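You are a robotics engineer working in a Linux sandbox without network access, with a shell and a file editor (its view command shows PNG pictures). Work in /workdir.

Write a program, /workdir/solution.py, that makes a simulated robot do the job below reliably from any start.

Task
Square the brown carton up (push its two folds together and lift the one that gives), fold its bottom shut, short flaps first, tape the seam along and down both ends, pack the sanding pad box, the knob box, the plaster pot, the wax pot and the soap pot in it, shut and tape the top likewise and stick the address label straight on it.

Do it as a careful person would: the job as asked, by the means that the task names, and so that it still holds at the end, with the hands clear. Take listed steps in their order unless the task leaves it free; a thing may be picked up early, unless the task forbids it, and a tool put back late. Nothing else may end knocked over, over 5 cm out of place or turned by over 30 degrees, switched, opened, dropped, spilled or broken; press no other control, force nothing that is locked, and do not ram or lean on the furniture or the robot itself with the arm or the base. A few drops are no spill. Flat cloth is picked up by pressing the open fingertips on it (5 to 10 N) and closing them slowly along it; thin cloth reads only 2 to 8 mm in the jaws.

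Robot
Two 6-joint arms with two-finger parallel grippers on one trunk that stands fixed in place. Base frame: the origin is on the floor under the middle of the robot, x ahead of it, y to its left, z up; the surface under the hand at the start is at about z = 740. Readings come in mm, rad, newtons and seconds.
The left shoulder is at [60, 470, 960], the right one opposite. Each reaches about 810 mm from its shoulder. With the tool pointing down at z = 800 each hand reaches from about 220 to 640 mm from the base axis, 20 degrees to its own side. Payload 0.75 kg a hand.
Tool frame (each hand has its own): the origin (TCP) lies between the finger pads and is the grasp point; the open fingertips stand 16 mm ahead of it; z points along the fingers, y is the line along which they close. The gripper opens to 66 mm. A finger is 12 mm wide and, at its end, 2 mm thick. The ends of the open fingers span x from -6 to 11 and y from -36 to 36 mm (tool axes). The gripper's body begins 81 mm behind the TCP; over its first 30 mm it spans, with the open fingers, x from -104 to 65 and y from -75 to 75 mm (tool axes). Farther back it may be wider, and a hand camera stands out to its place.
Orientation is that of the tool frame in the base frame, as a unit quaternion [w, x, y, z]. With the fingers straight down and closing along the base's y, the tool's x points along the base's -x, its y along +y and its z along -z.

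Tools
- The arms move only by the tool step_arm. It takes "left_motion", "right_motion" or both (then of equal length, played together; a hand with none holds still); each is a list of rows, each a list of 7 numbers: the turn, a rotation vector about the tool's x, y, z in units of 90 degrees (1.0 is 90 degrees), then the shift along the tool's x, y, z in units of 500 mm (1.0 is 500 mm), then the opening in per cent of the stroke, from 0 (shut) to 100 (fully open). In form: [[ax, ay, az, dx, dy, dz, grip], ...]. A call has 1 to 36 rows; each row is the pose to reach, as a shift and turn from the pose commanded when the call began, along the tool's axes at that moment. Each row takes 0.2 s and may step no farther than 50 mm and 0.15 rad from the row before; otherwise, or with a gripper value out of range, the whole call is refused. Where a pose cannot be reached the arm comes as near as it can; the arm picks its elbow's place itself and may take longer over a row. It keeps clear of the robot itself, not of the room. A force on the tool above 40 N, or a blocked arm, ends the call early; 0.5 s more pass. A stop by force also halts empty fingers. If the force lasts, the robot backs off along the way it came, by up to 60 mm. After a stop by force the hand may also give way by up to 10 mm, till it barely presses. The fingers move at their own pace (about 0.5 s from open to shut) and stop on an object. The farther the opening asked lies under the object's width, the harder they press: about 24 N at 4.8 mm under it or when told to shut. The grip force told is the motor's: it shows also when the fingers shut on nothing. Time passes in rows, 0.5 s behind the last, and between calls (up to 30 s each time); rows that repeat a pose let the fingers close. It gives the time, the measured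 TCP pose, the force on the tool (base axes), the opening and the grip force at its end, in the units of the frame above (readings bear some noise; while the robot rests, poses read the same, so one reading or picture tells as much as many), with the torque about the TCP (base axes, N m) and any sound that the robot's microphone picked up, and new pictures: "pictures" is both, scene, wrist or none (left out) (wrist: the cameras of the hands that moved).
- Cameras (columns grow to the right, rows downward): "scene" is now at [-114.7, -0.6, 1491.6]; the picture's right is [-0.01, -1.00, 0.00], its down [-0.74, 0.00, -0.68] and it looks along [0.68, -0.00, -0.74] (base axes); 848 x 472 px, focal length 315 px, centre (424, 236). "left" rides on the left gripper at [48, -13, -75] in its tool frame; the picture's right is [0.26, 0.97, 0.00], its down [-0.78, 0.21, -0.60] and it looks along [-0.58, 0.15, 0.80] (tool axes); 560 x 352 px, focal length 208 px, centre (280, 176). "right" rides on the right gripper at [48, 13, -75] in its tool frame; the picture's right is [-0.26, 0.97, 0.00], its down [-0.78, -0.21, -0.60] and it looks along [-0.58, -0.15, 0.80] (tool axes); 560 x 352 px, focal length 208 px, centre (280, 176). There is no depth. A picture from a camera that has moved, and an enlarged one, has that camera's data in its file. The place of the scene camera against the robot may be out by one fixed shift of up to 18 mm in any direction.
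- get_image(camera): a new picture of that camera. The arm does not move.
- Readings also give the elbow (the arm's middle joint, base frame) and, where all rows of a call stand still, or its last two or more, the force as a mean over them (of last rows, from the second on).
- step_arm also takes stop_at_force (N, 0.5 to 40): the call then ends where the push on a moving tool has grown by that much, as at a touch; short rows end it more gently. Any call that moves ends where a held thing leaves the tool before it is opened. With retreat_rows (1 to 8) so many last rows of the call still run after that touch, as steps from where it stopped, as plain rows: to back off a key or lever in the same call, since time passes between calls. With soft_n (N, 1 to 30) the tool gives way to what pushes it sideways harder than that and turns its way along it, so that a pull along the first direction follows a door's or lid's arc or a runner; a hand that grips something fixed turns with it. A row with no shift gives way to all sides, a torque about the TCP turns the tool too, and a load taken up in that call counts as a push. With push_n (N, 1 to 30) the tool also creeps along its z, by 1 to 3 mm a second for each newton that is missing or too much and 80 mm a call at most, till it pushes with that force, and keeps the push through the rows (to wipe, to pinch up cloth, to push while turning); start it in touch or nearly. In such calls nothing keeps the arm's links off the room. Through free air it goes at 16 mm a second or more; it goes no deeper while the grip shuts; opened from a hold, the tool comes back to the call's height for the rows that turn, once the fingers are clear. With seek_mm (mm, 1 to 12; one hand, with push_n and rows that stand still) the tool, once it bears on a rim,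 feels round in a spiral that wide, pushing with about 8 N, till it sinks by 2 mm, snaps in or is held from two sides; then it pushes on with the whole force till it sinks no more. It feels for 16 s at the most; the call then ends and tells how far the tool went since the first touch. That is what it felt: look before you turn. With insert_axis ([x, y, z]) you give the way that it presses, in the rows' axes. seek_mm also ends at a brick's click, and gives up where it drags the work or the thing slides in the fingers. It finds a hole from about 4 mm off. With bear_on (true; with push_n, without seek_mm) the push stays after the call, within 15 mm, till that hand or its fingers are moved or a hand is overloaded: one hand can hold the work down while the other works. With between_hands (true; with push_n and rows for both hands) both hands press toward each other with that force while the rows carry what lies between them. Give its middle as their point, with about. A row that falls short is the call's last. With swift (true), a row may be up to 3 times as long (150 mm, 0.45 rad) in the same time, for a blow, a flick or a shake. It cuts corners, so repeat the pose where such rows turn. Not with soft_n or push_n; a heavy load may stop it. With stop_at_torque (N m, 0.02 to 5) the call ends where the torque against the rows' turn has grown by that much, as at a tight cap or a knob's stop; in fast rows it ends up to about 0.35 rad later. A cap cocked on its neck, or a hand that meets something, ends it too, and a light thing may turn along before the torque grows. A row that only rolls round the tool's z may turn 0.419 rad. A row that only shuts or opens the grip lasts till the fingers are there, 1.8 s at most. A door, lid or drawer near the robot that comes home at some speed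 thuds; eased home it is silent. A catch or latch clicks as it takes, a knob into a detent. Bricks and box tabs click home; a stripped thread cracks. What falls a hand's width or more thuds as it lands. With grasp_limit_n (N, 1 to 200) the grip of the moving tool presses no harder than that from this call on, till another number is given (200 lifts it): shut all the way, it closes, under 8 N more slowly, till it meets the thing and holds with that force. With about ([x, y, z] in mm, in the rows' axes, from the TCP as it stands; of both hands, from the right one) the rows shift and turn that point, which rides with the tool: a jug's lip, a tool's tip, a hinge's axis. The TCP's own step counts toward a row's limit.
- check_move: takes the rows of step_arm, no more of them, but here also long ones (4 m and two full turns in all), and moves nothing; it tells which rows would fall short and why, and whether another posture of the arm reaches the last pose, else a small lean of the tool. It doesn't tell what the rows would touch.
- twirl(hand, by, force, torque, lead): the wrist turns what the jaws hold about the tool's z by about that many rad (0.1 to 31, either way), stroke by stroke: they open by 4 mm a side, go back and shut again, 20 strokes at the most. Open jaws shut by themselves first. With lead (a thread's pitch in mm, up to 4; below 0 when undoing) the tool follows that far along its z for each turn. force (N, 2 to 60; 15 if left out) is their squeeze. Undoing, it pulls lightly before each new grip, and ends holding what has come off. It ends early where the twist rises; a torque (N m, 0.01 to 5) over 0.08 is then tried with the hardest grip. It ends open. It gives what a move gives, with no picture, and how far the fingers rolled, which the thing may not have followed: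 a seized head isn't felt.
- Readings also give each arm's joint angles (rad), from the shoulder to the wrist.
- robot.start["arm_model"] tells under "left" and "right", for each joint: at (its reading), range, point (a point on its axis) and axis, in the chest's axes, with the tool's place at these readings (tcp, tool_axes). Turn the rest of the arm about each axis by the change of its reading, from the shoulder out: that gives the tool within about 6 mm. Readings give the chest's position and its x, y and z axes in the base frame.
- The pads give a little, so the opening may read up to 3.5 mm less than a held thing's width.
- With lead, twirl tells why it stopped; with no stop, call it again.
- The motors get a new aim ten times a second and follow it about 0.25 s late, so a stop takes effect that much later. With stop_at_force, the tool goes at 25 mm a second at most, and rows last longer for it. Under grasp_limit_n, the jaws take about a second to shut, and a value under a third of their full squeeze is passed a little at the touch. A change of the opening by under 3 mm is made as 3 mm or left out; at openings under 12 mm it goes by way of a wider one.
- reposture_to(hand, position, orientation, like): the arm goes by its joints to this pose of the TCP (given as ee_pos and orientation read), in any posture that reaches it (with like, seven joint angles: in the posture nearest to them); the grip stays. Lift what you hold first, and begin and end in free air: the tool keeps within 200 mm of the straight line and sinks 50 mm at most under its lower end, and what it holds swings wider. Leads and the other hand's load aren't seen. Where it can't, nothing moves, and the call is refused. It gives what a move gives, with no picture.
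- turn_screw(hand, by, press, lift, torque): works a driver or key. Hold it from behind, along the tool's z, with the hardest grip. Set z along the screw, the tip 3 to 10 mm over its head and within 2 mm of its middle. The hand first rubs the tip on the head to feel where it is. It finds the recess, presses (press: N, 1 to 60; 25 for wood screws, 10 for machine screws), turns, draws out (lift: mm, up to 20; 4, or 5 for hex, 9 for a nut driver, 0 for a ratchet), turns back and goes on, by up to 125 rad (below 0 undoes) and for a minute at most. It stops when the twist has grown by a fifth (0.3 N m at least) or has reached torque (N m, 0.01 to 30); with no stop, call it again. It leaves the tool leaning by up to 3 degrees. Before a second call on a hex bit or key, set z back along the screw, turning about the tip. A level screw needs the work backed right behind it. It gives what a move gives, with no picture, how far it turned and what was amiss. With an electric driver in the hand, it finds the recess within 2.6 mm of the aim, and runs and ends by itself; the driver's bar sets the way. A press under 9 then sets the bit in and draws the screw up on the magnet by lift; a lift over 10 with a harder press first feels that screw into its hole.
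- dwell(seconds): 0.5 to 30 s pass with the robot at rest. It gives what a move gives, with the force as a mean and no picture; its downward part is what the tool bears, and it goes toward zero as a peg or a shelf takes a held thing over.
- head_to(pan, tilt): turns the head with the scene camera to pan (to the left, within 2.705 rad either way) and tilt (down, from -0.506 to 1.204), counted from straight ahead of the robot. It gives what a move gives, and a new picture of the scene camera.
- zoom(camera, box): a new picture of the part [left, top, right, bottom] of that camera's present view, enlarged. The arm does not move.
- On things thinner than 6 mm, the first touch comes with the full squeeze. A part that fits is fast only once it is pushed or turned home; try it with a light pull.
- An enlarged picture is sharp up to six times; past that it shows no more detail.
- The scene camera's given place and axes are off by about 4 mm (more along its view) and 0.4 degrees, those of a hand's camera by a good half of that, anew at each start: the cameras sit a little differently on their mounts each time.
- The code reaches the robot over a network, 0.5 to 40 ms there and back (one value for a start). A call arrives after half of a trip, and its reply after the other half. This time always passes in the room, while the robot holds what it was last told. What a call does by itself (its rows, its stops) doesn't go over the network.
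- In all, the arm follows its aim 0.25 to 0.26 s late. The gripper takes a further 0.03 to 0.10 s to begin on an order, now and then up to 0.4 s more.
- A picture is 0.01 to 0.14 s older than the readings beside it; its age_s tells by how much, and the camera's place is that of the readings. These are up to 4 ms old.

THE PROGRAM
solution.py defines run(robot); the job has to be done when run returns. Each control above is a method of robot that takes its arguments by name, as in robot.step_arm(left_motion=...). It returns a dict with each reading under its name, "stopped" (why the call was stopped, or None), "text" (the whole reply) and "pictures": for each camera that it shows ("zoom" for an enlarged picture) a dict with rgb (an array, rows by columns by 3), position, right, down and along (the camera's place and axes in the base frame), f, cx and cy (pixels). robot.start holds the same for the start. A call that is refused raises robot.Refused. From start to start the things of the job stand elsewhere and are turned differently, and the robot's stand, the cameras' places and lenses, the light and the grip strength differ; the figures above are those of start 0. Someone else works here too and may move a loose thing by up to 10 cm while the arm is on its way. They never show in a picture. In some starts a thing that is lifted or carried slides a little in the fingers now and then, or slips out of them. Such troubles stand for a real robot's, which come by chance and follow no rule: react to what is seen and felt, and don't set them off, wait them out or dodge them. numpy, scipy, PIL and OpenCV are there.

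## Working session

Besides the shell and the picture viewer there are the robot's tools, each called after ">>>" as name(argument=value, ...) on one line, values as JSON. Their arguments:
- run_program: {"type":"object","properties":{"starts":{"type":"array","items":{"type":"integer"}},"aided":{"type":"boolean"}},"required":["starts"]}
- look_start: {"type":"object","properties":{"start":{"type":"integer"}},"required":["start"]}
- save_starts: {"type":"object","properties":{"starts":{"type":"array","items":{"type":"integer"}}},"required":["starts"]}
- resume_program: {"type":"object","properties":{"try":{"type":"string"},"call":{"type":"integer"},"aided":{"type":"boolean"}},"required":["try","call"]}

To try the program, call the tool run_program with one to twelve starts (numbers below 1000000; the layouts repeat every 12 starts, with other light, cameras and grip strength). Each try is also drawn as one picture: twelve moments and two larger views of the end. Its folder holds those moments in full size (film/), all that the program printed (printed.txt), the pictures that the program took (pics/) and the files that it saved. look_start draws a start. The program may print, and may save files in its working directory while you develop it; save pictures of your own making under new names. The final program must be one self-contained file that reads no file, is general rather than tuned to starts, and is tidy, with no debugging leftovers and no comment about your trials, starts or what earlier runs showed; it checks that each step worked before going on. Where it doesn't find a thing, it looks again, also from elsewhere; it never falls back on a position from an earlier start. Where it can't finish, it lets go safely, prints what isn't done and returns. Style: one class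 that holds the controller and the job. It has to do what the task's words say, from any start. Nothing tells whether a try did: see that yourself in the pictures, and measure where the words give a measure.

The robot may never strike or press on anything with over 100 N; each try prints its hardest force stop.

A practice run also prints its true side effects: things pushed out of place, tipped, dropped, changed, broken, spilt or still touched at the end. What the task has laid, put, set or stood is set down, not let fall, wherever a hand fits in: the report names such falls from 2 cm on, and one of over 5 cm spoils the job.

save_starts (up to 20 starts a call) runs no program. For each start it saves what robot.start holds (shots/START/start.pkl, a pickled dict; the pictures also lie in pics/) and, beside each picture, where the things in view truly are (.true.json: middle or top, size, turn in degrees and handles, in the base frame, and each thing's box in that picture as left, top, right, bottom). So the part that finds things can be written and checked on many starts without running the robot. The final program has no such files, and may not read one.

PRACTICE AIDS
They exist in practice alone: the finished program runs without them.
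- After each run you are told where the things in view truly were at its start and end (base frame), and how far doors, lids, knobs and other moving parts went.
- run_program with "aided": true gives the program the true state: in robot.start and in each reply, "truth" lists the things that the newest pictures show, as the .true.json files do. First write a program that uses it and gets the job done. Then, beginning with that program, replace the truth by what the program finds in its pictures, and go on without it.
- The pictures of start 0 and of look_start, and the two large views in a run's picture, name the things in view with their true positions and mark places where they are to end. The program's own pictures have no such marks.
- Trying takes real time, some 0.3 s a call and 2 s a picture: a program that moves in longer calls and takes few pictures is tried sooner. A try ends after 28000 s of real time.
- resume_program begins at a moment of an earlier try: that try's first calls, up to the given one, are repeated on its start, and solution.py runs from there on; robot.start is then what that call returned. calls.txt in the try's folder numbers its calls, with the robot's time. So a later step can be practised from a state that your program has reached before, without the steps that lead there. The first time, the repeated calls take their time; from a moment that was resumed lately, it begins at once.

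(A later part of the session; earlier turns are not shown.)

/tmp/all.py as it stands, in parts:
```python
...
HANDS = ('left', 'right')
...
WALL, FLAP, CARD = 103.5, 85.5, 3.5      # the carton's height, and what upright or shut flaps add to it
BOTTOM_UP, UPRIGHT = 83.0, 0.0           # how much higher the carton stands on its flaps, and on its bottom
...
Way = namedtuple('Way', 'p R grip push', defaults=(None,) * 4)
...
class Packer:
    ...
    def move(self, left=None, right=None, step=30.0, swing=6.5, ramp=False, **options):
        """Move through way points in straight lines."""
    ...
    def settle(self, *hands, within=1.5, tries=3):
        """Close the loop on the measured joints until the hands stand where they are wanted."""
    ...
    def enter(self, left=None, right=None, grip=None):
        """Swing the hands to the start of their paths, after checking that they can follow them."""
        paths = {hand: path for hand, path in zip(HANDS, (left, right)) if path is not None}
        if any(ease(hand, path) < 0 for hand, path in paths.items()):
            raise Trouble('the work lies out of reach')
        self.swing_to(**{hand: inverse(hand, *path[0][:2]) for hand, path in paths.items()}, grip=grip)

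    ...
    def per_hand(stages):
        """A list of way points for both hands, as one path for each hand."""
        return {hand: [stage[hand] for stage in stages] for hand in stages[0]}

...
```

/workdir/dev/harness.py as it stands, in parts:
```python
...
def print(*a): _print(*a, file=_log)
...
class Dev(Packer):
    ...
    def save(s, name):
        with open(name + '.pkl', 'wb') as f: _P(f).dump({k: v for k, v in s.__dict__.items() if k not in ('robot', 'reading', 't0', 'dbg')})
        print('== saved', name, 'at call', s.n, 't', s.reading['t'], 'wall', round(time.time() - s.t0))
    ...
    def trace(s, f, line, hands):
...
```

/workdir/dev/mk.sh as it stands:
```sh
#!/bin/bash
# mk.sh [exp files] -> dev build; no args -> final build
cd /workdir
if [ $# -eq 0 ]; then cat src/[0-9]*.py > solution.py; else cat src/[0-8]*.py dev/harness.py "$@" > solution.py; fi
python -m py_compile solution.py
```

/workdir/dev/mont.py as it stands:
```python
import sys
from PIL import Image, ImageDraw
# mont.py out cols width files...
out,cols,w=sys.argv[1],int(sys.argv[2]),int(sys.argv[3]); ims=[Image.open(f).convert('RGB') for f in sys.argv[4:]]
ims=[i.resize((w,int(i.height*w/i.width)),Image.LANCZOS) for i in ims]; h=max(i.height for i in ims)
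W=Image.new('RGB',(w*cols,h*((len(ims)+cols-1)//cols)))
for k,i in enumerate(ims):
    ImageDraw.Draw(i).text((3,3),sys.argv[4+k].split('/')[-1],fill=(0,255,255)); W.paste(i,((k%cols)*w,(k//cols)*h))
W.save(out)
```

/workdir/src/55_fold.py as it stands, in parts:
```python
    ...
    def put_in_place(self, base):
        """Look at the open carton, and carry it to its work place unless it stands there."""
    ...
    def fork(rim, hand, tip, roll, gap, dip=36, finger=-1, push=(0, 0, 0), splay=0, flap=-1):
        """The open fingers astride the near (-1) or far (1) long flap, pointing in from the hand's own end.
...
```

```bash
cd /workdir; for s in 9 4; do echo "--- $s"; cut -c1-190 runs/056_start$s/log.txt | tail -n 36; done
```

```text
--- 9
[43] slide_flat:9 | l(392,133,764) e(6,2,-1)1d F(1,-1,2) w0 | r(426,-188,764) e(-1,3,-1)1d F(1,1,2) w0 || (398,42,742)-83/0 lw2
[48] slide_flat:11 | l(386,131,753) e(0,0,5)1d F(0,1,12) w0 | r(429,-192,753) e(1,-1,5)0d F(-6,-4,19) w0 || (398,42,744)-83/1 lw2
[50] slide_flat:12 | l(424,135,749) e(-5,-2,2)1d F(-5,4,9) w0 | r(405,-191,755) e(9,-5,8)1d F(6,-0,8) w0 || (420,45,742)-94/0 lw2
[52] slide_flat:13 | l(423,137,867) e(-6,0,-3)1d F(-1,-1,-4) w0 | r(393,-186,869) e(-2,0,-1)0d F(-1,1,-2) w0 || (421,46,742)-96/0 lw2
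[55] see flat carton (420,50)-94.8 0.71  | true (421,46)-96.0
[57] open_flat:16 | l(389,147,768) e(-3,-3,6)1d F(1,-0,2) w66 | r(360,-213,767) e(-1,0,5)1d F(1,0,1) w66 || (421,46,742)-96/0 lw2
   [62] STOPPED stopped in row 7 (left hand): the force on the tool changed by as much as was asked; the commanded pose now lies on the row's line, as far along as the tool got
[62] open_flat:19 | l(394,151,749) e(0,0,0)0d F(-0,1,0) w66 || (421,46,742)-96/0 lw2
   [64] STOPPED stopped in row 6 (right hand): the force on the tool changed by as much as was asked; the commanded pose now lies on the row's line, as far along as the tool got
[64] open_flat:19 | r(361,-213,750) e(0,0,0)0d F(2,1,3) w66 || (421,46,742)-96/0 lw2
[66] open_flat:22 | l(393,151,750) e(0,1,-3)0d F(4,-4,-4) w66 | r(359,-213,757) e(-3,-1,-1)0d F(2,1,-4) w66 || (421,46,742)-96/0 lw2
[71] open_flat:24 | l(390,142,755) e(-2,1,3)0d F(-5,5,1) w66 | r(363,-206,757) e(0,-2,-2)0d F(-4,-3,2) w66 || (421,46,742)-96/0 lw2
[73] open_flat:26 | l(389,140,755) e(-2,-1,3)0d F(-4,10,2) w66 | r(362,-204,756) e(-1,-0,-2)0d F(-3,-6,3) w66 || (421,45,742)-96/0 lw2
[75] open_flat:26 | l(389,139,755) e(-2,-2,3)1d F(0,15,6) w66 | r(360,-204,756) e(-2,-0,-2)1d F(-3,-14,3) w66 || (421,45,742)-96/0 lw2
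[77] open_flat:28 | l(389,137,755) e(-2,2,5)1d F(-4,20,9) w66 | r(357,-206,769) e(-5,3,-5)1d F(4,-7,-4) w66 || (419,42,746)-96/2 lw2
[79] open_flat:28 | l(389,132,759) e(-1,-2,6)1d F(3,14,6) w66 | r(358,-211,782) e(-4,-2,-6)1d F(-0,-14,-4) w66 || (420,36,749)-96/4 lw2
[81] open_flat:28 | l(393,130,764) e(2,-0,8)1d F(2,12,4) w66 | r(357,-213,804) e(-5,-4,-7)1d F(-2,-12,-3) w66 || (422,32,756)-97/7 lw2
[83] open_flat:28 | l(397,97,767) e(10,8,7)1d F(-4,16,10) w66 | r(358,-244,830) e(-1,-2,-3)0d F(3,-7,-1) w66 || (424,-3,763)-97/10 lw2
[85] open_flat:28 | l(399,77,769) e(14,13,7)2d F(-2,15,9) w66 | r(358,-263,848) e(1,-3,-2)1d F(4,-4,-2) w66 || (425,-25,769)-98/13 lw2
[87] open_flat:29 | l(381,74,752) e(-6,-14,13)2d F(1,-3,5) w0 | r(352,-255,848) e(-6,4,-3)1d F(0,-0,-2) w66 || (422,-29,759)-96/8 lw2
[89] open_flat:31 | l(386,69,752) e(-0,-6,12)2d F(-5,8,11) w0 | r(356,-241,882) e(-3,2,-2)1d F(-1,-0,-4) w66 || (426,-34,759)-96/8 lw2
[91] open_flat:31 | l(387,67,752) e(1,-8,12)2d F(-3,3,9) w0 | r(361,-191,909) e(-2,1,-3)0d F(-3,-3,0) w66 || (427,-35,759)-96/8 lw2
[93] open_flat:31 | l(387,67,752) e(1,-8,12)2d F(-1,1,8) w0 | r(368,-136,919) e(-1,-2,-4)0d F(-4,-5,-1) w66 || (428,-35,759)-96/8 lw2
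[95] open_flat:31 | l(387,67,752) e(2,-8,12)2d F(0,-0,9) w0 | r(371,-107,916) e(1,-2,-4)1d F(-4,-5,-1) w66 || (428,-35,759)-96/8 lw2
[97] open_flat:32 | r(373,-107,915) e(2,-2,-5)1d F(0,-0,2) w66 || (428,-36,759)-96/8 lw2
[99] open_flat:33 | l(387,96,752) e(-1,-4,4)1d F(5,-4,-3) w0 | r(373,-81,902) e(0,-4,-11)1d F(-4,-5,-1) w66
[101] open_flat:34 | l(390,130,871) e(-1,-0,4)1d F(4,-3,-3) w0 || (428,-11,758)-96/7 lw2
[103] open_flat:35 | l(394,190,930) e(-2,-0,2)1d F(4,-2,-1) w0 || (428,-11,758)-96/7 lw2
[105] open_flat:36 | r(379,-18,858) e(1,-5,-13)2d F(-4,-6,0) w66 || (428,-11,758)-96/7 lw2
[108] open_flat:38 | r(367,-164,918) e(1,-0,-2)0d F(6,4,0) w66 || (428,-11,758)-96/7 lw2
[110] open_flat:39 | r(357,-253,1000) e(-1,0,-1)0d F(0,1,-2) w66 || (428,-11,758)-96/7 lw2
[113] see opened carton None 0.30  | true (419,-94)-96.0
Trying to square the carton up: the work lies out of reach.
== FAILED square the carton up
[113] fail:0 | l(210,557,998) e(-0,0,-0)2d F(4,2,2) w0 | r(208,-556,1002) e(-2,1,4)1d F(2,-2,1) w66 || (428,-11,758)-96/7 
Not done: square the carton up, stand the carton bottom up, shut and tape the bottom, turn the carton over, pack the sanding pad box, pack the knob box, pack the plaster pot, pack the wax po
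--- 4
[93] open_flat:31 | l(396,96,741) e(5,2,2)1d F(-0,3,4) w0 | r(379,-119,924) e(2,-4,-0)0d F(-5,-7,2) w66 || (430,-33,742)-94/0 lw89
[95] open_flat:31 | l(397,97,741) e(6,3,2)1d F(-2,5,3) w0 | r(387,-98,920) e(8,-12,-1)1d F(-5,-11,3) w66 || (433,-50,744)-93/1 lw103
[97] open_flat:32 | r(387,-97,919) e(8,-11,-2)1d F(-4,-8,6) w66 || (433,-51,744)-93/1 lw104
[99] open_flat:33 | l(392,121,742) e(-1,1,-4)1d F(5,-3,-6) w0 | r(385,-66,908) e(4,-9,-6)1d F(-3,-7,2) w66 || (430,-54,747)-92/2 lw117
[101] open_flat:34 | l(394,150,865) e(-0,0,-1)0d F(0,0,-3) w0 || (429,-54,742)-93/0 lw116
[103] open_flat:35 | l(398,209,928) e(0,-0,2)0d F(4,-2,-2) w0 || (429,-54,742)-93/0 lw116
[105] open_flat:36 | r(391,-1,874) e(6,-8,3)1d F(-7,-11,10) w66 || (431,-38,742)-94/0 lw135
[108] open_flat:38 | r(377,-142,923) e(1,3,2)0d F(5,5,2) w66 || (427,-41,742)-94/0 lw84
[110] open_flat:39 | r(372,-236,1003) e(2,-1,2)1d F(5,3,1) w66 || (427,-41,742)-94/0 lw84
[113] see opened carton (420,-50)-93.9 0.51 86 | true (427,-50)-94.0
== saved c2 at call 113 t 158.2 wall 364
== step 3 stand the carton bottom up
[115] stand_up:8 | l(278,83,877) e(0,1,2)1d F(-0,-1,2) w53 | r(262,-161,878) e(1,0,3)1d F(-0,1,2) w53 || (427,-41,742)-94/0 lw84
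[118] stand_up:10 | l(328,81,829) e(2,2,1)1d F(-2,5,2) w53 | r(311,-165,827) e(2,-1,-1)0d F(-2,-4,2) w53 || (427,-41,742)-94/0 lw84
[120] stand_up:11 | l(330,81,830) e(5,2,1)1d F(-2,4,3) w2 | r(313,-164,827) e(4,0,-1)0d F(-2,-5,1) w2 || (429,-48,742)-94/0 lb2 lw89
[122] stand_up:12 | l(341,112,830) e(4,-0,1)1d F(2,-4,-2) w2 | r(341,-135,827) e(4,-3,-1)0d F(-3,-6,3) w2 || (448,-13,742)-89/0 lw90
[124] stand_up:14 | l(341,113,830) e(4,1,2)1d F(1,-3,-2) w29 | r(341,-133,827) e(4,-1,-2)1d F(-3,-3,3) w29 || (448,-13,742)-89/0 lw90
[126] stand_up:15 | l(341,112,829) e(4,1,1)1d F(-1,1,2) w29 | r(341,-132,827) e(4,-0,-1)0d F(-0,-1,4) w29 || (448,-13,742)-89/0 lw90
[128] stand_up:16 | l(341,113,830) e(4,1,1)1d F(-0,2,1) w2 | r(341,-133,827) e(4,-1,-1)0d F(1,-1,3) w2 || (449,-12,742)-90/0 lw90 rb2
[130] stand_up:17 | l(366,109,1005) e(-1,2,-1)1d F(-5,6,-4) w2 | r(369,-138,1001) e(2,-2,-5)0d F(-6,-6,-2) w2 || (314,-17,880)-88/75 lw88
[132] stand_up:18 | l(389,109,980) e(3,2,2)0d F(-7,8,-0) w2 | r(391,-139,980) e(6,-2,2)1d F(-4,-6,4) w2 || (308,-18,875)-88/89 lw87
[134] stand_up:19 | l(388,108,978) e(3,1,0)0d F(-7,6,-3) w29 | r(391,-139,975) e(6,-2,-3)0d F(-6,-5,-2) w29 || (311,-18,876)-88/90 lw87
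[136] stand_up:20 | l(384,107,975) e(-1,0,-3)1d F(7,-7,1) w29 | r(385,-136,978) e(0,1,-0)0d F(5,6,2) w29 || (311,-18,876)-88/90 lw87
[138] carry_round:5 | l(385,108,975) e(0,1,-3)1d F(7,-6,1) w2 | r(386,-137,977) e(0,-0,-1)0d F(2,1,0) w2 || (311,-17,877)-88/90 lb2 lw88
[140] carry_round:6 | l(304,34,986) e(1,2,-4)1d F(-3,8,-3) w2 | r(491,-120,987) e(-1,1,-4)0d F(-6,-3,-2) w2 || (353,-107,886)-37/90 lw88
[142] carry_round:8 | l(303,32,977) e(-0,-1,-0)1d F(2,-3,4) w2 | r(493,-119,978) e(1,2,0)0d F(-0,2,6) w2 || (353,-107,877)-36/90 lw87
[144] carry_round:9 | l(303,33,972) e(-0,0,-5)1d F(4,-5,2) w39 | r(496,-121,976) e(3,-1,-2)0d F(1,1,3) w39 || (353,-107,876)-36/90 lw87
[146] carry_round:10 | l(304,34,1053) e(0,1,-3)1d F(-5,9,-4) w39 | r(495,-123,1052) e(2,-3,-5)0d F(-8,-5,-3) w39 || (353,-107,876)-36/90 lw87
[149] see carton (406,-34)-36.3 0.52  | true (407,-39)-36.0
== saved c3 at call 149 t 196.3 wall 475
== step 4 shut and tape the bottom
[150] see carton (406,-35)-36.3 0.51  | true (407,-39)-36.0
Trying to shut and tape the bottom: the work lies out of reach.
== FAILED shut and tape the bottom
[150] fail:0 | l(206,557,997) e(-4,1,-1)1d F(3,1,2) w39 | r(211,-558,997) e(1,-1,-1)1d F(4,-2,2) w39 || (353,-107,876)-36/90 
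Not done: shut and tape the bottom, turn the carton over, pack the sanding pad box, pack the knob box, pack the plaster pot, pack the wax pot, pack the soap pot, shut and tape the top, stick
```

```bash
cd /workdir; for s in 0 2 4 7; do echo "--- $s"; grep -E "open_flat:(19|24|26|28)" runs/056_start$s/log.txt | head -8 | sed 's/ w66//g; s/open_flat//' | cut -c1-150; done
```

```text
--- 0
[84] :19 | l(385,194,749) e(0,0,0)0d F(-1,-0,2) w65 || (426,96,742)-87/0 lw2
[86] :19 | r(401,-170,750) e(0,0,0)0d F(0,0,1) || (426,96,742)-87/0 lw2
[93] :24 | l(384,187,753) e(-1,2,1)0d F(-4,4,2) | r(400,-161,761) e(-0,-0,2)0d F(-4,-4,1) || (426,96,742)-87/0 lw2
[95] :26 | l(383,185,753) e(-2,-0,1)0d F(-3,8,3) | r(398,-160,761) e(-3,1,3)0d F(-4,-9,1) || (426,96,742)-88/0 lw2
[97] :26 | l(382,185,753) e(-3,0,0)1d F(-6,18,4) | r(397,-159,762) e(-4,2,3)1d F(-2,-16,3) || (424,97,742)-88/0 lw2
[99] :28 | l(382,184,752) e(-3,5,2)1d F(-6,21,11) | r(395,-160,775) e(-6,6,0)1d F(5,-9,-4) || (424,95,742)-88/0 lw6
[101] :28 | l(384,178,756) e(-1,-0,3)0d F(3,13,5) | r(398,-164,788) e(-3,1,-1)1d F(2,-12,-4) || (427,89,742)-88/0 lw11
[103] :28 | l(386,173,760) e(1,-0,5)1d F(-0,12,7) | r(396,-165,811) e(-5,1,-1)1d F(-1,-12,-2) || (428,81,742)-88/0 lw19
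--- 2
[58] :19 | l(410,205,749) e(0,0,0)0d F(1,-1,2) w65 || (438,106,742)-95/0 lw2
[60] :19 | r(375,-161,748) e(0,0,0)0d F(-0,1,-0) w65 || (438,106,742)-95/0 lw2
[67] :24 | l(409,196,753) e(-1,2,-1)0d F(-6,3,2) | r(375,-152,756) e(-1,-2,-1)1d F(-3,-4,2) || (438,106,742)-95/0 lw2
[69] :26 | l(408,193,753) e(-2,-1,-0)0d F(-2,7,3) | r(374,-151,756) e(-3,-0,-1)1d F(-2,-8,2) || (438,106,742)-95/0 lw2
[71] :26 | l(407,193,753) e(-3,-1,-0)0d F(-2,18,4) | r(374,-151,756) e(-3,-0,-1)1d F(-1,-14,3) || (437,106,742)-95/0 lw2
[73] :28 | l(408,190,753) e(-1,2,2)1d F(-5,18,9) | r(368,-154,768) e(-8,2,-5)1d F(6,-7,-5) || (436,102,742)-96/0 lw6
[75] :28 | l(410,185,757) e(0,-1,3)0d F(5,14,4) | r(367,-157,780) e(-9,-1,-6)2d F(-0,-13,-4) || (437,97,742)-96/0 lw10
[77] :28 | l(412,182,761) e(3,-1,5)1d F(1,13,9) | r(367,-156,804) e(-9,-0,-5)1d F(-2,-10,-2) || (439,91,742)-97/0 lw18
--- 4
[62] :19 | l(396,169,748) e(0,0,0)0d F(-1,-1,1) || (431,67,742)-93/0 lw2
[64] :19 | r(372,-194,751) e(0,0,0)0d F(-2,-0,2) || (431,67,742)-93/0 lw2
[71] :24 | l(394,161,751) e(-1,1,-1)0d F(-4,4,2) | r(373,-187,759) e(0,-2,-0)0d F(-4,-4,3) || (431,67,742)-93/0 lw2
[73] :26 | l(392,161,751) e(-3,-0,-1)1d F(-3,10,2) | r(373,-187,759) e(-1,-2,-0)0d F(-4,-9,3) || (430,67,742)-93/0 lw2
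[75] :26 | l(392,161,751) e(-3,0,-1)1d F(-2,16,3) | r(371,-186,759) e(-2,-2,-0)1d F(-3,-16,4) || (429,68,742)-93/0 lw2
[77] :28 | l(392,158,750) e(-3,4,0)1d F(-5,20,6) | r(368,-188,772) e(-4,2,-2)1d F(4,-9,-3) || (428,65,742)-94/0 lw6
[79] :28 | l(393,154,754) e(-2,0,2)1d F(5,12,3) | r(369,-191,786) e(-4,-1,-3)1d F(1,-13,-3) || (429,59,742)-94/0 lw11
[81] :28 | l(394,150,758) e(0,0,3)0d F(1,12,2) | r(369,-192,807) e(-4,-2,-4)1d F(-3,-12,-1) || (430,52,742)-94/0 lw18
--- 7
[61] :19 | l(399,166,750) e(0,0,0)0d F(-2,2,2) || (425,70,742)-92/0 lw2
[63] :19 | r(380,-198,749) e(0,0,0)0d F(-2,-1,2) || (425,70,742)-92/0 lw2
[70] :24 | l(397,158,754) e(-1,1,1)1d F(-6,5,2) | r(380,-190,758) e(-1,-1,0)0d F(-5,-4,1) || (425,70,742)-92/0 lw2
[72] :26 | l(396,156,754) e(-3,-1,1)1d F(-6,11,4) | r(380,-189,758) e(-1,-0,-0)1d F(1,-8,2) || (424,70,742)-92/0 lw2
[74] :26 | l(396,156,754) e(-3,-1,1)1d F(-1,19,6) | r(380,-189,758) e(-1,0,-0)0d F(0,-16,4) || (424,70,742)-92/0 lw2
[76] :28 | l(396,154,753) e(-2,3,1)1d F(-5,20,7) | r(374,-190,769) e(-7,4,-4)1d F(5,-9,-4) || (423,67,742)-93/0 lw6
[78] :28 | l(397,149,756) e(-1,-1,3)0d F(4,15,5) | r(372,-195,781) e(-8,-1,-6)2d F(-1,-15,-3) || (423,61,742)-93/0 lw10
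[80] :28 | l(398,143,761) e(0,-3,4)0d F(2,11,2) | r(373,-196,805) e(-8,-2,-5)1d F(-2,-13,-2) || (424,53,742)-93/0 lw18
```

```bash
cd /workdir; for s in 7 0; do echo "--- $s"; sed -n '/== step 4/,$p' runs/056_start$s/log.txt | cut -c1-200; done; tail -n 5 runs/056_start2/log.txt | cut -c1-200
```

```text
--- 7
== step 4 shut and tape the bottom
[150] see carton (399,-38)-38.2 0.51  | true (395,-39)-37.0
[152] fold_flaps:22 | l(-134,-74,235) e(-2,0,3)1d F(-1,-2,3) w66 | r(132,-72,222) e(1,1,-11)1d F(10,3,1) w66 || (341,-107,876)-37/90 lw88
[155] fold_flaps:24 | l(-90,-84,191) e(-17,-5,-5)2d F(-3,-1,10) w66 | r(101,-70,217) e(16,-14,21)4d F(-8,-6,26) w65 || (354,-123,876)-35/90 bb-8 lb4 lw84 rb66
[157] fold_flaps:25 | r(60,-30,228) e(-6,16,26)10d F(-9,-0,19) w66 || (387,-48,903)-56/100 fb3 lb4 lw92 rb104
[159] fold_flaps:26 | l(-138,-61,232) e(-0,-1,-3)0d F(0,-7,-1) w66 || (387,-48,903)-56/100 fb3 lb4 lw92 rb104
[161] fold_flaps:27 | l(-43,82,285) e(5,1,30)4d F(-2,3,22) w66 || (391,-51,901)-57/100 fb3 lb4 lt-3 lw92 rb104
   [163] STOPPED stopped in row 10 (right hand): the arm was blocked; the commanded pose is now the measured one
[163] fold_flaps:28 | l(-28,61,284) e(0,0,0)0d F(-0,0,2) w66 || (392,-55,900)-56/100 fb2 lb5 lw92 rb104
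Trying to shut and tape the bottom: stopped in row 10 (right hand): the arm was blocked; the commanded pose is now the measured one.
== FAILED shut and tape the bottom
[164] fail:0 | l(415,27,1024) e(0,0,0)0d F(-0,0,2) w66 | r(432,-104,967) e(0,0,0)0d F(-1,-0,3) w61 || (392,-55,900)-56/100 fb2 lb5 lw92 rb104
Not done: shut and tape the bottom, turn the carton over, pack the sanding pad box, pack the knob box, pack the plaster pot, pack the wax pot, pack the soap pot, shut and tape the top, stick the label
--- 0
== step 4 shut and tape the bottom
[173] see carton (402,-41)-38.4 0.57  | true (400,-46)-38.0
[175] fold_flaps:22 | l(-134,-74,232) e(-2,-0,-1)0d F(0,0,3) w66 | r(135,-69,229) e(5,1,-4)1d F(8,4,1) w66 || (346,-115,876)-38/90 lw90
[179] fold_flaps:24 | l(-80,-73,198) e(-3,-2,2)1d F(-0,-4,20) w64 | r(89,-73,196) e(5,-8,-0)3d F(-2,-2,17) w64 || (348,-115,876)-37/90 lb107 lw88 rb110
[181] fold_flaps:25 | r(76,-47,198) e(-3,-6,-5)3d F(-7,-3,16) w48 || (348,-115,876)-38/90 fb60 lb107 lw89 rb105
[183] fold_flaps:26 | l(-139,-60,233) e(-1,0,-2)0d F(1,-7,-1) w66 || (350,-112,876)-38/90 fb58 lb88 lw89 rb105
[185] fold_flaps:27 | l(-51,77,252) e(-3,2,-1)1d F(1,-1,3) w66 || (350,-112,876)-38/90 fb58 lb88 lw89 rb105
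[187] fold_flaps:28 | l(-45,13,235) e(9,8,3)1d F(6,2,8) w66 || (348,-120,876)-36/90 bb50 fb60 lb89 lw88 rb105
[189] fold_flaps:29 | l(-53,3,229) e(4,3,5)1d F(6,-1,8) w66 || (347,-120,876)-35/90 bb52 fb63 lb89 lw88 rb105
[191] fold_flaps:30 | r(143,-71,260) e(-1,-2,-1)0d F(11,2,1) w62 || (343,-126,876)-35/90 bb52 fb62 lb89 lw88 rb89
[193] fold_flaps:32 | l(-61,-7,195) e(-5,-5,6)1d F(1,-4,17) w56 || (344,-124,876)-35/90 bb90 fb90 lb90 lw88 rb90
[195] fold_flaps:33 | r(197,-171,320) e(-1,-4,-1)1d F(9,0,2) w62 || (344,-124,876)-35/90 bb90 fb90 lb90 lw88 rb90
[198] see carton (393,-49)-34.3 0.42  | true (396,-55)-35.0
[199] see tape gun (448,-279)4.8 0.62  | true (448,-282)5.0
[201] take_gun:6 | r(404,-303,828) e(-0,-1,5)1d F(1,-1,2) w46 gun(48,-16,75)(-47,1,74)
      check [-3.  2.] 0.12
[208] take_gun:16 | r(400,-300,981) e(-4,2,-2)0d F(-0,-0,-3) w46 gun(53,-13,228)(-41,5,229)
[211] see tape gun (448,-279)4.8 0.62  | true (448,-282)5.0
[213] take_gun:6 | r(401,-299,825) e(-3,3,2)0d F(1,-0,4) w46 gun(50,-13,72)(-44,5,72)
      check [-3.  2.] 0.12
[220] take_gun:16 | r(401,-303,980) e(-2,-1,-3)0d F(0,-0,-4) w46 gun(51,-16,227)(-43,2,228)
[223] see tape gun (448,-279)4.8 0.62  | true (448,-282)5.0
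[225] take_gun:6 | r(405,-300,824) e(1,2,1)0d F(0,0,3) w46 gun(47,-14,71)(-47,4,71)
      check [-3.  2.] 0.12
[230] take_gun:16 | r(402,-304,979) e(-1,-3,-4)0d F(-0,0,-4) w46 gun(51,-18,226)(-43,-0,227)
Trying to shut and tape the bottom: the tape gun could not be gripped.
== FAILED shut and tape the bottom
[232] fail:0 | l(352,-7,935) e(-3,-3,6)1d F(-0,-0,18) w56 | r(210,-558,997) e(-1,-2,-1)1d F(2,-1,2) w46 || (344,-124,876)-35/90 bb90 fb90 lb90 lw88 rb90
Not done: shut and tape the bottom, turn the carton over, pack the sanding pad box, pack the knob box, pack the plaster pot, pack the wax pot, pack the soap pot, shut and tape the top, stick the label
[200] take_gun:16 | r(369,-316,980) e(-2,-0,-3)0d F(1,-1,-3) w46 gun(56,-22,227)(-37,-4,227)
Trying to shut and tape the bottom: the tape gun could not be gripped.
== FAILED shut and tape the bottom
[202] fail:0 | l(356,-5,935) e(1,-2,6)1d F(-1,-1,14) w56 | r(210,-556,998) e(-0,0,-0)1d F(3,-2,2) w46 || (344,-117,876)-34/90 bb90 fb90 lb90 lw88 rb90
Not done: shut and tape the bottom, turn the carton over, pack the sanding pad box, pack the knob box, pack the plaster pot, pack the wax pot, pack the soap pot, shut and tape the top, stick the label
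```

```bash
cd /workdir; ls runs/056_start7/*fold* runs/056_start0/*chk*; python dev/mont.py tmp/m.png 2 760 runs/056_start7/152_fold_22.jpg runs/056_start7/155_fold_24.jpg runs/056_start0/175_fold_22.jpg $(ls runs/056_start0/*chk*.png | head -1)
```

```text
runs/056_start0/207_chk0.png
runs/056_start0/207_chk0.view
runs/056_start0/219_chk0.png
runs/056_start0/219_chk0.view
runs/056_start0/229_chk0.png
runs/056_start0/229_chk0.view
runs/056_start7/153_fold_22.jpg
runs/056_start7/156_fold_24.jpg
runs/056_start7/158_fold_25.jpg
runs/056_start7/160_fold_26.jpg
runs/056_start7/162_fold_27.jpg
runs/056_start7/164_fold_28.jpgTraceback (most recent call last):
  File "/workdir/dev/mont.py", line 4, in <module>
    out,cols,w=sys.argv[1],int(sys.argv[2]),int(sys.argv[3]); ims=[Image.open(f).convert('RGB') for f in sys.argv[4:]]
                                                                   ~~~~~~~~~~^^^
    fp = builtins.open(filename, "rb")
FileNotFoundError: [Errno 2] No such file or directory: 'runs/056_start7/152_fold_22.jpg'
```

View /workdir/tmp/m.png

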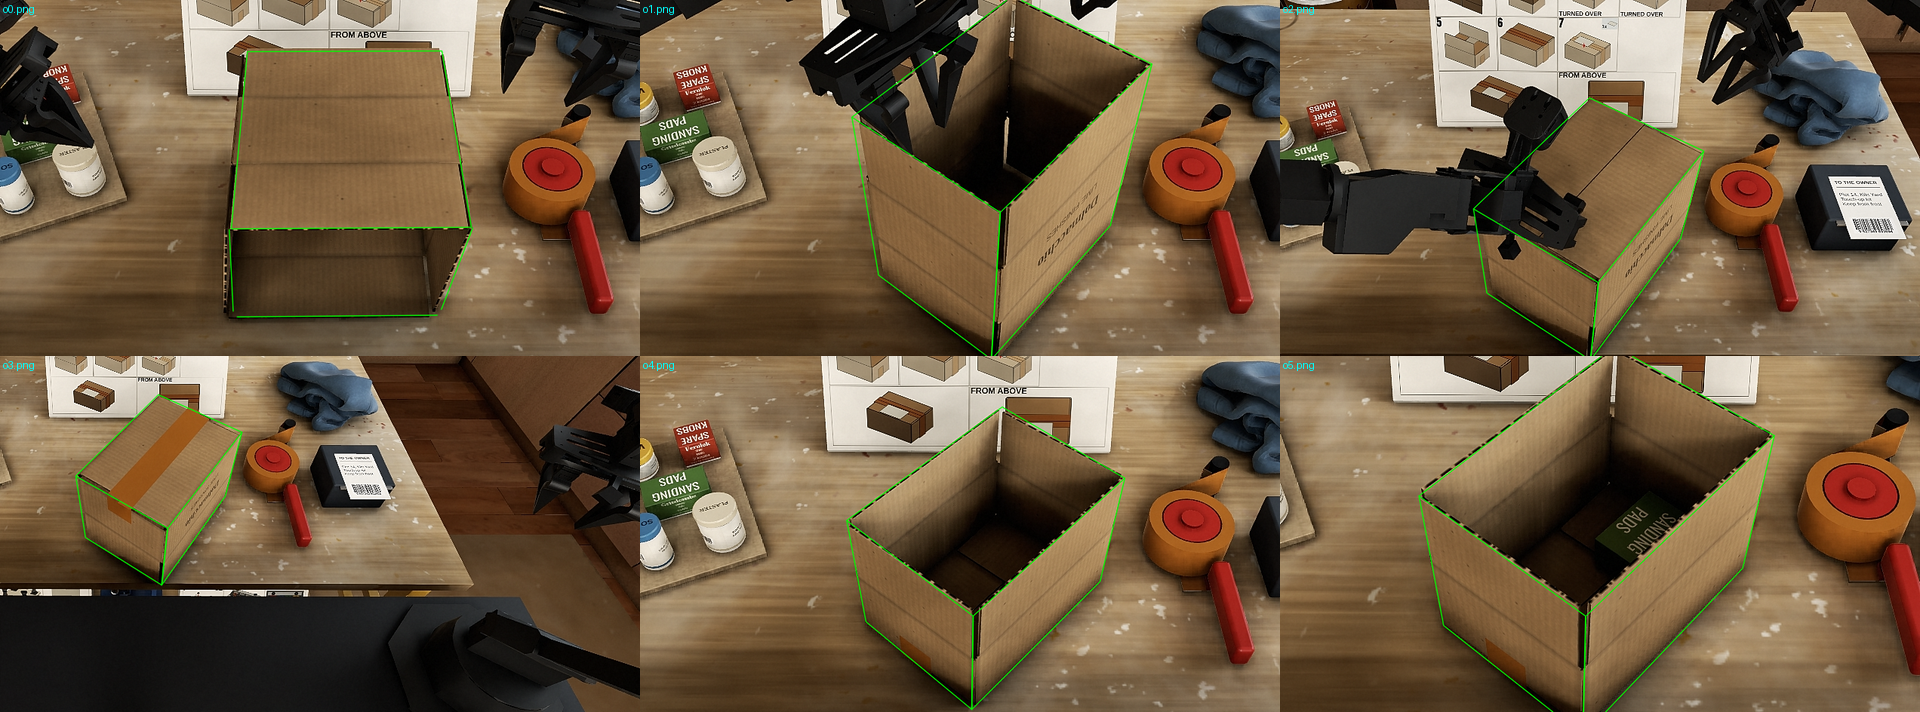

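```bash
cd /workdir; python dev/mont.py tmp/m.png 2 760 runs/056_start7/153_fold_22.jpg runs/056_start7/156_fold_24.jpg runs/056_start0/176_fold_22.jpg runs/056_start0/207_chk0.png
```

```text
(no output)
```

View /workdir/tmp/m.png

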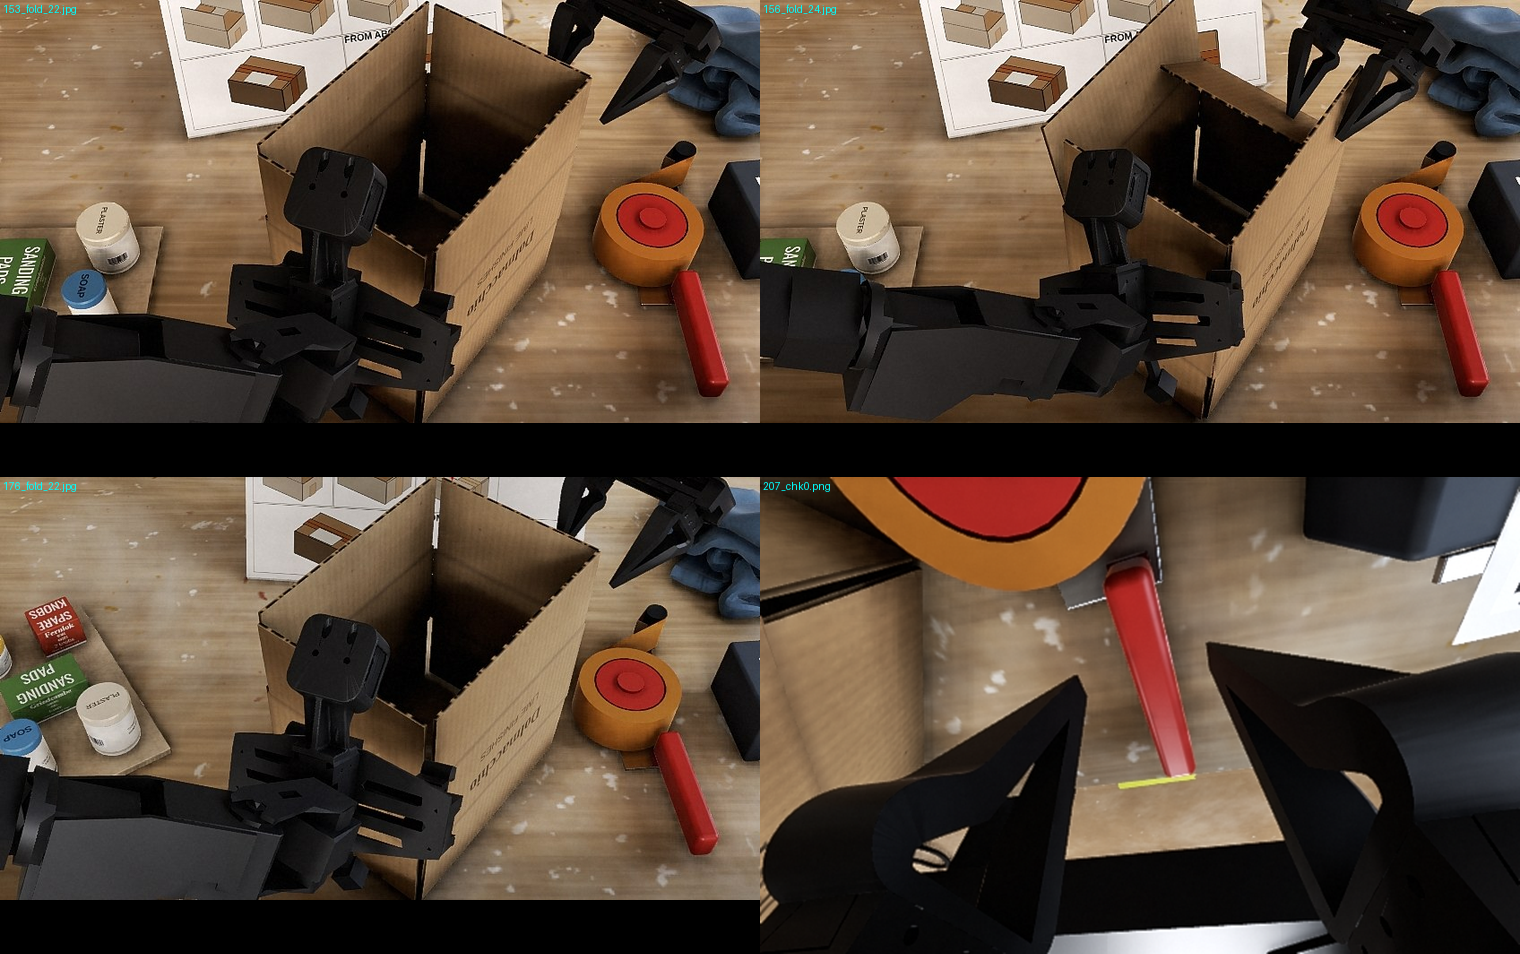

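```bash
cd /workdir; python - <<'E'
from PIL import Image
ims=[Image.open(f'runs/056_start{s}/{n}.jpg').crop((260,90,600,380)).resize((680,580),Image.LANCZOS) for s,n in ((7,'153_fold_22'),(7,'156_fold_24'))]
W=Image.new('RGB',(1360,580)); [W.paste(i,(680*k,0)) for k,i in enumerate(ims)]; W.save('tmp/m.png')
E
grep -E "carry_round|stand_up:(17|18|19)" runs/056_start7/log.txt | sed 's/.*||//' ; grep -E "fold_flaps:2[24]" runs/056_start2/log.txt | cut -c1-200
```

```text
 (303,-11,885)-88/75 lw89
 (293,-12,878)-88/90 lw88
 (293,-12,876)-88/90 lw88
 (293,-12,877)-88/90 lw88
 (338,-107,886)-38/90 lw89
 (341,-108,876)-37/90 lw88
 (341,-107,876)-37/90 lw88
 (341,-107,876)-37/90 lw88
[149] fold_flaps:22 | l(-133,-72,230) e(-0,1,-2)1d F(-1,-1,2) w66 | r(136,-69,234) e(5,0,1)1d F(4,1,2) w66 || (346,-105,876)-38/90 lw90
[154] fold_flaps:24 | l(-76,-67,195) e(4,0,-1)0d F(2,-6,13) w65 | r(85,-71,194) e(4,-4,-2)3d F(0,1,14) w65 || (350,-108,876)-38/90 fb3 lb107 lw90 rb110
```

View /workdir/tmp/m.png

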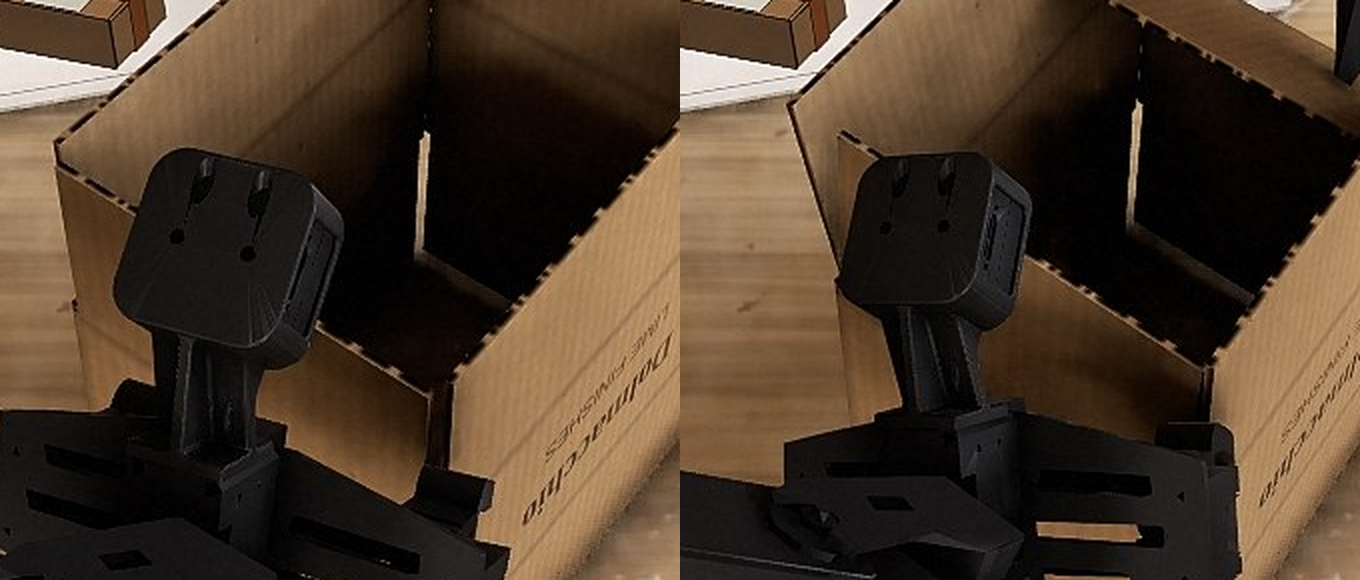

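```bash
cd /workdir; grep saved runs/056_start*/log.txt; cat > dev/e2.py <<'E'
def run(robot):
    b=Dev(robot,load='056_start7/c3'); c=b.put_in_place(BOTTOM_UP); rim=Way(c.p+(BOTTOM_UP+WALL-.5)*Z,c.R)
    def both(*a,**o): return {h:b.fork(rim,h,*a,**o) for h in HANDS}
    def short(angle,radius,roll,force=0.0):
        c,s=np.cos(np.radians(angle)),np.sin(np.radians(angle))
        return both((radius*s-7*c,44,radius*c+9*s-4),roll,66,push=(force*c,0,-force*s),splay=np.interp(angle,[-15,60],[8,0]))
    def T(n):
        b.trace('fold_flaps',n,HANDS); print('     ',{''.join(w[0] for w in k.split()[2:4]):v['now'] for k,v in b.truth.items() if 'now' in v and 'top' not in k})
    b.enter(**b.per_hand([short(-8,135,5)]),grip=100.0); T(0)
    b.move(**short(-15,50,10)); b.settle(*HANDS,within=2.5); T(1)
    for i,a in enumerate(((0,48,10),(6,47,11,.4),(12,47,12,.8),(20,46,13,1.3),(30,45,15,2),(45,42,18,3))):
        b.move(**short(*a),step=10); T(2+i)
E
dev/mk.sh dev/e2.py
```

```text
runs/056_start0/log.txt:== saved c1 at call 38 t 47.3 wall 108
runs/056_start0/log.txt:== saved c2 at call 135 t 191.8 wall 441
runs/056_start0/log.txt:== saved c3 at call 172 t 229.4 wall 557
runs/056_start2/log.txt:== saved c1 at call 38 t 47.8 wall 115
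runs/056_start2/log.txt:== saved c2 at call 109 t 159.5 wall 375
runs/056_start2/log.txt:== saved c3 at call 146 t 199.3 wall 494
runs/056_start4/log.txt:== saved c1 at call 38 t 47.0 wall 108
runs/056_start4/log.txt:== saved c2 at call 113 t 158.2 wall 364
runs/056_start4/log.txt:== saved c3 at call 149 t 196.3 wall 475
runs/056_start7/log.txt:== saved c1 at call 38 t 48.8 wall 116
runs/056_start7/log.txt:== saved c2 at call 112 t 162.5 wall 370
runs/056_start7/log.txt:== saved c3 at call 149 t 203.1 wall 489
runs/056_start9/log.txt:== saved c1 at call 38 t 47.8 wall 115
```

>>> resume_program(try="056_start7", call=149, aided=true)

```text
start 7: the program ran to its end; ended at 218 s after 19 calls; force stops 0; side effects: parcel left bottom is still touched; parcel right bottom is still touched; parcel front bottom is still touched; picture: runs/057_start7/film.png
truly, at the start (base frame, mm): brown carton middle [471.0, 67.0, 742.0], turned -107.0 degrees; sanding pad box middle [400.0, 382.0, 766.0], turned -179.0 degrees; brown carton inside top [429.0, 80.0, 828.0], turned -107.0 degrees; knob box middle [442.0, 471.0, 769.0], turned -179.0 degrees; plaster pot middle [443.0, 293.0, 780.0], turned -179.0 degrees; wax pot middle [356.0, 470.0, 769.0], turned -179.0 degrees; soap pot middle [356.0, 292.0, 783.0], turned -179.0 degrees; address label middle [448.0, -448.0, 815.0], turned -84.0 degrees; brown carton back bottom flap middle [332.0, -68.0, 752.0], turned to 0.0 degrees (shut 90.0, open 0.0); brown carton back wall middle [421.0, -96.0, 752.0], turned to 178.0 degrees (shut 90.0, open 0.0); brown carton front bottom flap middle [381.0, 94.0, 742.0], turned to 0.0 degrees (shut 90.0, open 0.0); brown carton left bottom flap middle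 [395.0, 127.0, 749.0], turned to 0.0 degrees (shut 90.0, open 0.0); brown carton left wall middle [481.0, 100.0, 749.0], turned to 2.0 degrees (shut 90.0, open 0.0); brown carton back top flap middle [511.0, -123.0, 752.0], turned to 0.0 degrees (shut 90.0, open 0.0); goods board middle [400.0, 382.0, 744.0], turned -179.0 degrees; brown carton front top flap middle [561.0, 39.0, 742.0], turned to 0.0 degrees (shut 90.0, open 0.0)
truly, at the end (base frame, mm): brown carton middle [343.0, -115.0, 876.0], turned -33.0 degrees; sanding pad box middle [400.0, 382.0, 766.0], turned -179.0 degrees; brown carton inside top [390.0, -42.0, 921.0], turned -33.0 degrees; knob box middle [442.0, 471.0, 769.0], turned -179.0 degrees; plaster pot middle [443.0, 293.0, 780.0], turned -179.0 degrees; wax pot middle [356.0, 470.0, 769.0], turned -179.0 degrees; soap pot middle [356.0, 292.0, 783.0], turned -179.0 degrees; address label middle [448.0, -448.0, 815.0], turned -84.0 degrees; brown carton left bottom flap middle [308.0, 8.0, 965.0], turned to 14.6 degrees (shut 90.0, open 0.0); brown carton right bottom flap middle [490.0, -105.0, 962.0], turned to 26.6 degrees (shut 90.0, open 0.0); brown carton left wall middle [300.0, 15.0, 876.0], turned to 79.5 degrees (shut 90.0, open 0.0); brown carton front bottom flap middle [343.0, -115.0, 970.0], turned to -0.5 degrees (shut 90.0, open 0.0); brown carton right wall middle [504.0, -118.0, 876.0], turned to 79.5 degrees (shut 90.0, open 0.0); brown carton back bottom flap middle [463.0, 14.0, 970.0], turned to -2.9 degrees (shut 90.0, open 0.0); brown carton left top flap middle [300.0, 15.0, 787.0], turned to -0.0 degrees (shut 90.0, open 0.0); brown carton back wall middle [461.0, 12.0, 876.0], turned to 100.5 degrees (shut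 90.0, open 0.0)
truly, parts that move: brown carton back bottom flap turns from 90 (shut) to 0 (open) degrees: 0 at the start, -2.9 to 0.1 on the way, -2.9 at the end; brown carton back wall turns from 90 (shut) to 0 (open) degrees: 178 at the start, 45 to 178 on the way, 100.5 at the end; brown carton front bottom flap turns from 90 (shut) to 0 (open) degrees: 0 at the start, -0.5 to 1.2 on the way, -0.5 at the end; brown carton left bottom flap turns from 90 (shut) to 0 (open) degrees: 0 at the start, -0.8 to 14.6 on the way, 14.6 at the end; brown carton left wall turns from 90 (shut) to 0 (open) degrees: 2 at the start, 2 to 135 on the way, 79.5 at the end; brown carton back top flap turns from 90 (shut) to 0 (open) degrees: 0 at the start, 0 to 0.1 on the way, 0.1 at the end; brown carton front top flap turns from 90 (shut) to 0 (open) degrees: 0 at the start, 0 to 0.9 on the way, 0.8 at the end; brown carton left top flap turns from 90 (shut) to 0 (open) degrees: 0 at the start, 0 to 0 on the way, -0 at the end
```

```bash
cd /workdir; cut -c1-200 runs/057_start7/log.txt; head -60 runs/056_start0/log.txt | grep -E "see|slide" | cut -c1-200
```

```text
[150] see carton (399,-38)-38.2 0.51  | true (395,-39)-37.0
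[151] fold_flaps:0 | l(-142,-74,315) e(-2,1,-2)1d F(-0,6,-1) w66 | r(140,-74,314) e(-0,-0,-3)1d F(-12,-5,-3) w66 || (341,-107,876)-37/90 lw88
      {'rb': -0.2, 'lb': -0.1, 'fb': 1.1, 'rw': 88.5, 'lw': 88.5, 'bb': 0.1, 'bw': 91.5}
[155] fold_flaps:1 | l(-131,-72,231) e(1,0,-2)1d F(-0,0,3) w66 | r(132,-73,232) e(-0,-0,-1)0d F(1,0,-4) w66 || (341,-107,876)-37/90 lw88
      {'lb': -0.1, 'rb': -0.2, 'lw': 88.5, 'rw': 88.5, 'fb': 1.1, 'bb': 0.1}
[157] fold_flaps:2 | l(-121,-70,229) e(1,3,-5)1d F(-1,7,-1) w66 | r(122,-73,236) e(1,-1,2)0d F(3,0,-2) w66 || (341,-107,876)-37/90 lw88
      {'lb': -0.1, 'rb': -0.2, 'lw': 88.5, 'rw': 88.5, 'fb': 1.1, 'bb': 0.1}
[159] fold_flaps:3 | l(-118,-71,228) e(-1,3,-6)1d F(-3,7,1) w66 | r(118,-72,239) e(3,-2,4)1d F(12,3,-0) w66 || (340,-106,876)-37/90 lw88
      {'lb': 1.1, 'rb': 1.3, 'lw': 88.0, 'fb': 1.1, 'rw': 88.0, 'bb': 0.1}
[161] fold_flaps:4 | l(-113,-72,230) e(-2,2,-5)1d F(-4,8,0) w66 | r(115,-74,239) e(3,-4,3)1d F(13,3,0) w66 || (340,-107,876)-37/90 lb5 lw88 rb5
      {'lb': 5.3, 'rb': 4.7, 'lw': 88.0, 'fb': 1.1, 'rw': 88.0, 'bb': 0.1}
[163] fold_flaps:5 | l(-109,-73,228) e(-4,2,-6)1d F(-4,9,1) w66 | r(113,-74,238) e(6,-6,4)1d F(8,-1,-2) w66 || (341,-108,876)-37/90 lb9 lw88 rb9
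      {'lb': 9.4, 'rb': 8.9, 'lw': 87.9, 'fb': 1.1, 'rw': 87.9, 'bb': 0.1}
[165] fold_flaps:6 | l(-103,-74,224) e(-6,3,-8)1d F(-7,10,2) w66 | r(110,-74,237) e(10,-9,5)2d F(10,-1,1) w66 || (343,-110,876)-36/90 lb14 lw87 rb14
      {'lb': 14.0, 'rb': 14.2, 'lw': 87.1, 'fb': 1.1, 'rw': 87.1, 'bb': 0.1}
[167] fold_flaps:7 | l(-97,-77,219) e(-9,2,-7)1d F(-9,9,3) w66 | r(106,-73,233) e(12,-12,7)2d F(5,-4,4) w66 || (343,-115,876)-33/90 bb-3 lb15 lw80 rb26
      {'lb': 14.6, 'rb': 26.5, 'lw': 79.5, 'fb': -0.5, 'rw': 79.5, 'bb': -2.9, 'bw': 100.5}
[39] see sanding pad box (493,373)-56.6 (591,386)-55.7 (441,287)0.0 (542,456)0.0 (392,359)0.0 0.76  | true (494,369)124.0
[40] see tape gun (448,-279)4.8 0.61  | true (448,-282)5.0
[41] see flat carton (426,76)-74.2 0.69  | true (427,73)-74.0
[43] slide_flat:9 | l(405,157,766) e(2,-0,1)0d F(0,-1,2) w0 | r(489,-152,764) e(-3,3,-1)1d F(1,1,3) w0 || (427,73,742)-74/0 lw2
[46] slide_flat:11 | l(404,157,749) e(1,-0,2)0d F(-1,0,14) w0 | r(493,-154,755) e(1,1,8)1d F(-4,-3,18) w0 || (427,73,742)-74/0 lw2
[48] slide_flat:12 | l(417,180,749) e(1,-5,2)1d F(5,-7,3) w0 | r(445,-144,755) e(12,-5,8)2d F(8,2,6) w0 || (425,91,742)-85/0 lw2
[50] slide_flat:13 | l(415,185,865) e(0,-0,-5)1d F(0,0,-3) w0 | r(426,-139,869) e(-6,0,-1)1d F(-1,-0,-3) w0 || (425,93,742)-87/0 lw2
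[53] see flat carton (424,96)-86.8 0.72  | true (425,93)-87.0
[55] slide_flat:9 | l(418,179,766) e(-2,-2,1)0d F(2,-1,3) w0 | r(439,-142,768) e(2,2,3)0d F(0,1,2) w0 || (425,93,742)-87/0 lw2
[58] slide_flat:11 | l(418,180,749) e(-2,-1,2)0d F(-4,3,15) w0 | r(438,-144,755) e(0,-0,7)1d F(-4,-5,21) w0 || (425,93,742)-87/0 lw2
[60] slide_flat:12 | l(417,180,750) e(2,-5,3)0d F(4,-5,5) w0 | r(438,-144,755) e(5,-4,7)1d F(-1,-4,13) w0 || (425,93,742)-87/0 lw2
[62] slide_flat:13 | l(414,184,867) e(-1,-1,-3)1d F(0,-1,-3) w0 | r(430,-139,865) e(-2,1,-5)1d F(-0,0,-3) w0 || (428,94,742)-89/0 lw2
[65] see flat carton (427,97)-88.6 0.70  | true (428,94)-89.0
[67] slide_flat:9 | l(422,181,763) e(-2,-2,-2)1d F(0,-1,2) w0 | r(433,-143,765) e(-0,-1,-0)0d F(0,-0,2) w0 || (428,94,742)-89/0 lw2
[70] slide_flat:11 | l(425,184,749) e(1,2,2)1d F(-8,5,15) w0 | r(432,-144,755) e(-0,-1,7)1d F(-8,-8,23) w0 || (428,94,742)-89/0 lw2
[72] slide_flat:12 | l(422,185,754) e(6,-0,6)1d F(2,-2,9) w0 | r(434,-143,753) e(2,-3,5)1d F(-6,-10,18) w0 || (426,95,744)-88/1 lw2
[74] slide_flat:13 | l(414,190,867) e(-1,5,-3)1d F(0,1,-3) w0 | r(426,-142,865) e(-6,-2,-5)1d F(-0,-0,-3) w0 || (426,96,742)-87/0 lw2
[77] see flat carton (425,99)-87.4 0.72  | true (426,96)-87.0
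[135] see opened carton (440,6)-87.4 0.54 90 | true (439,-4)-88.0
```

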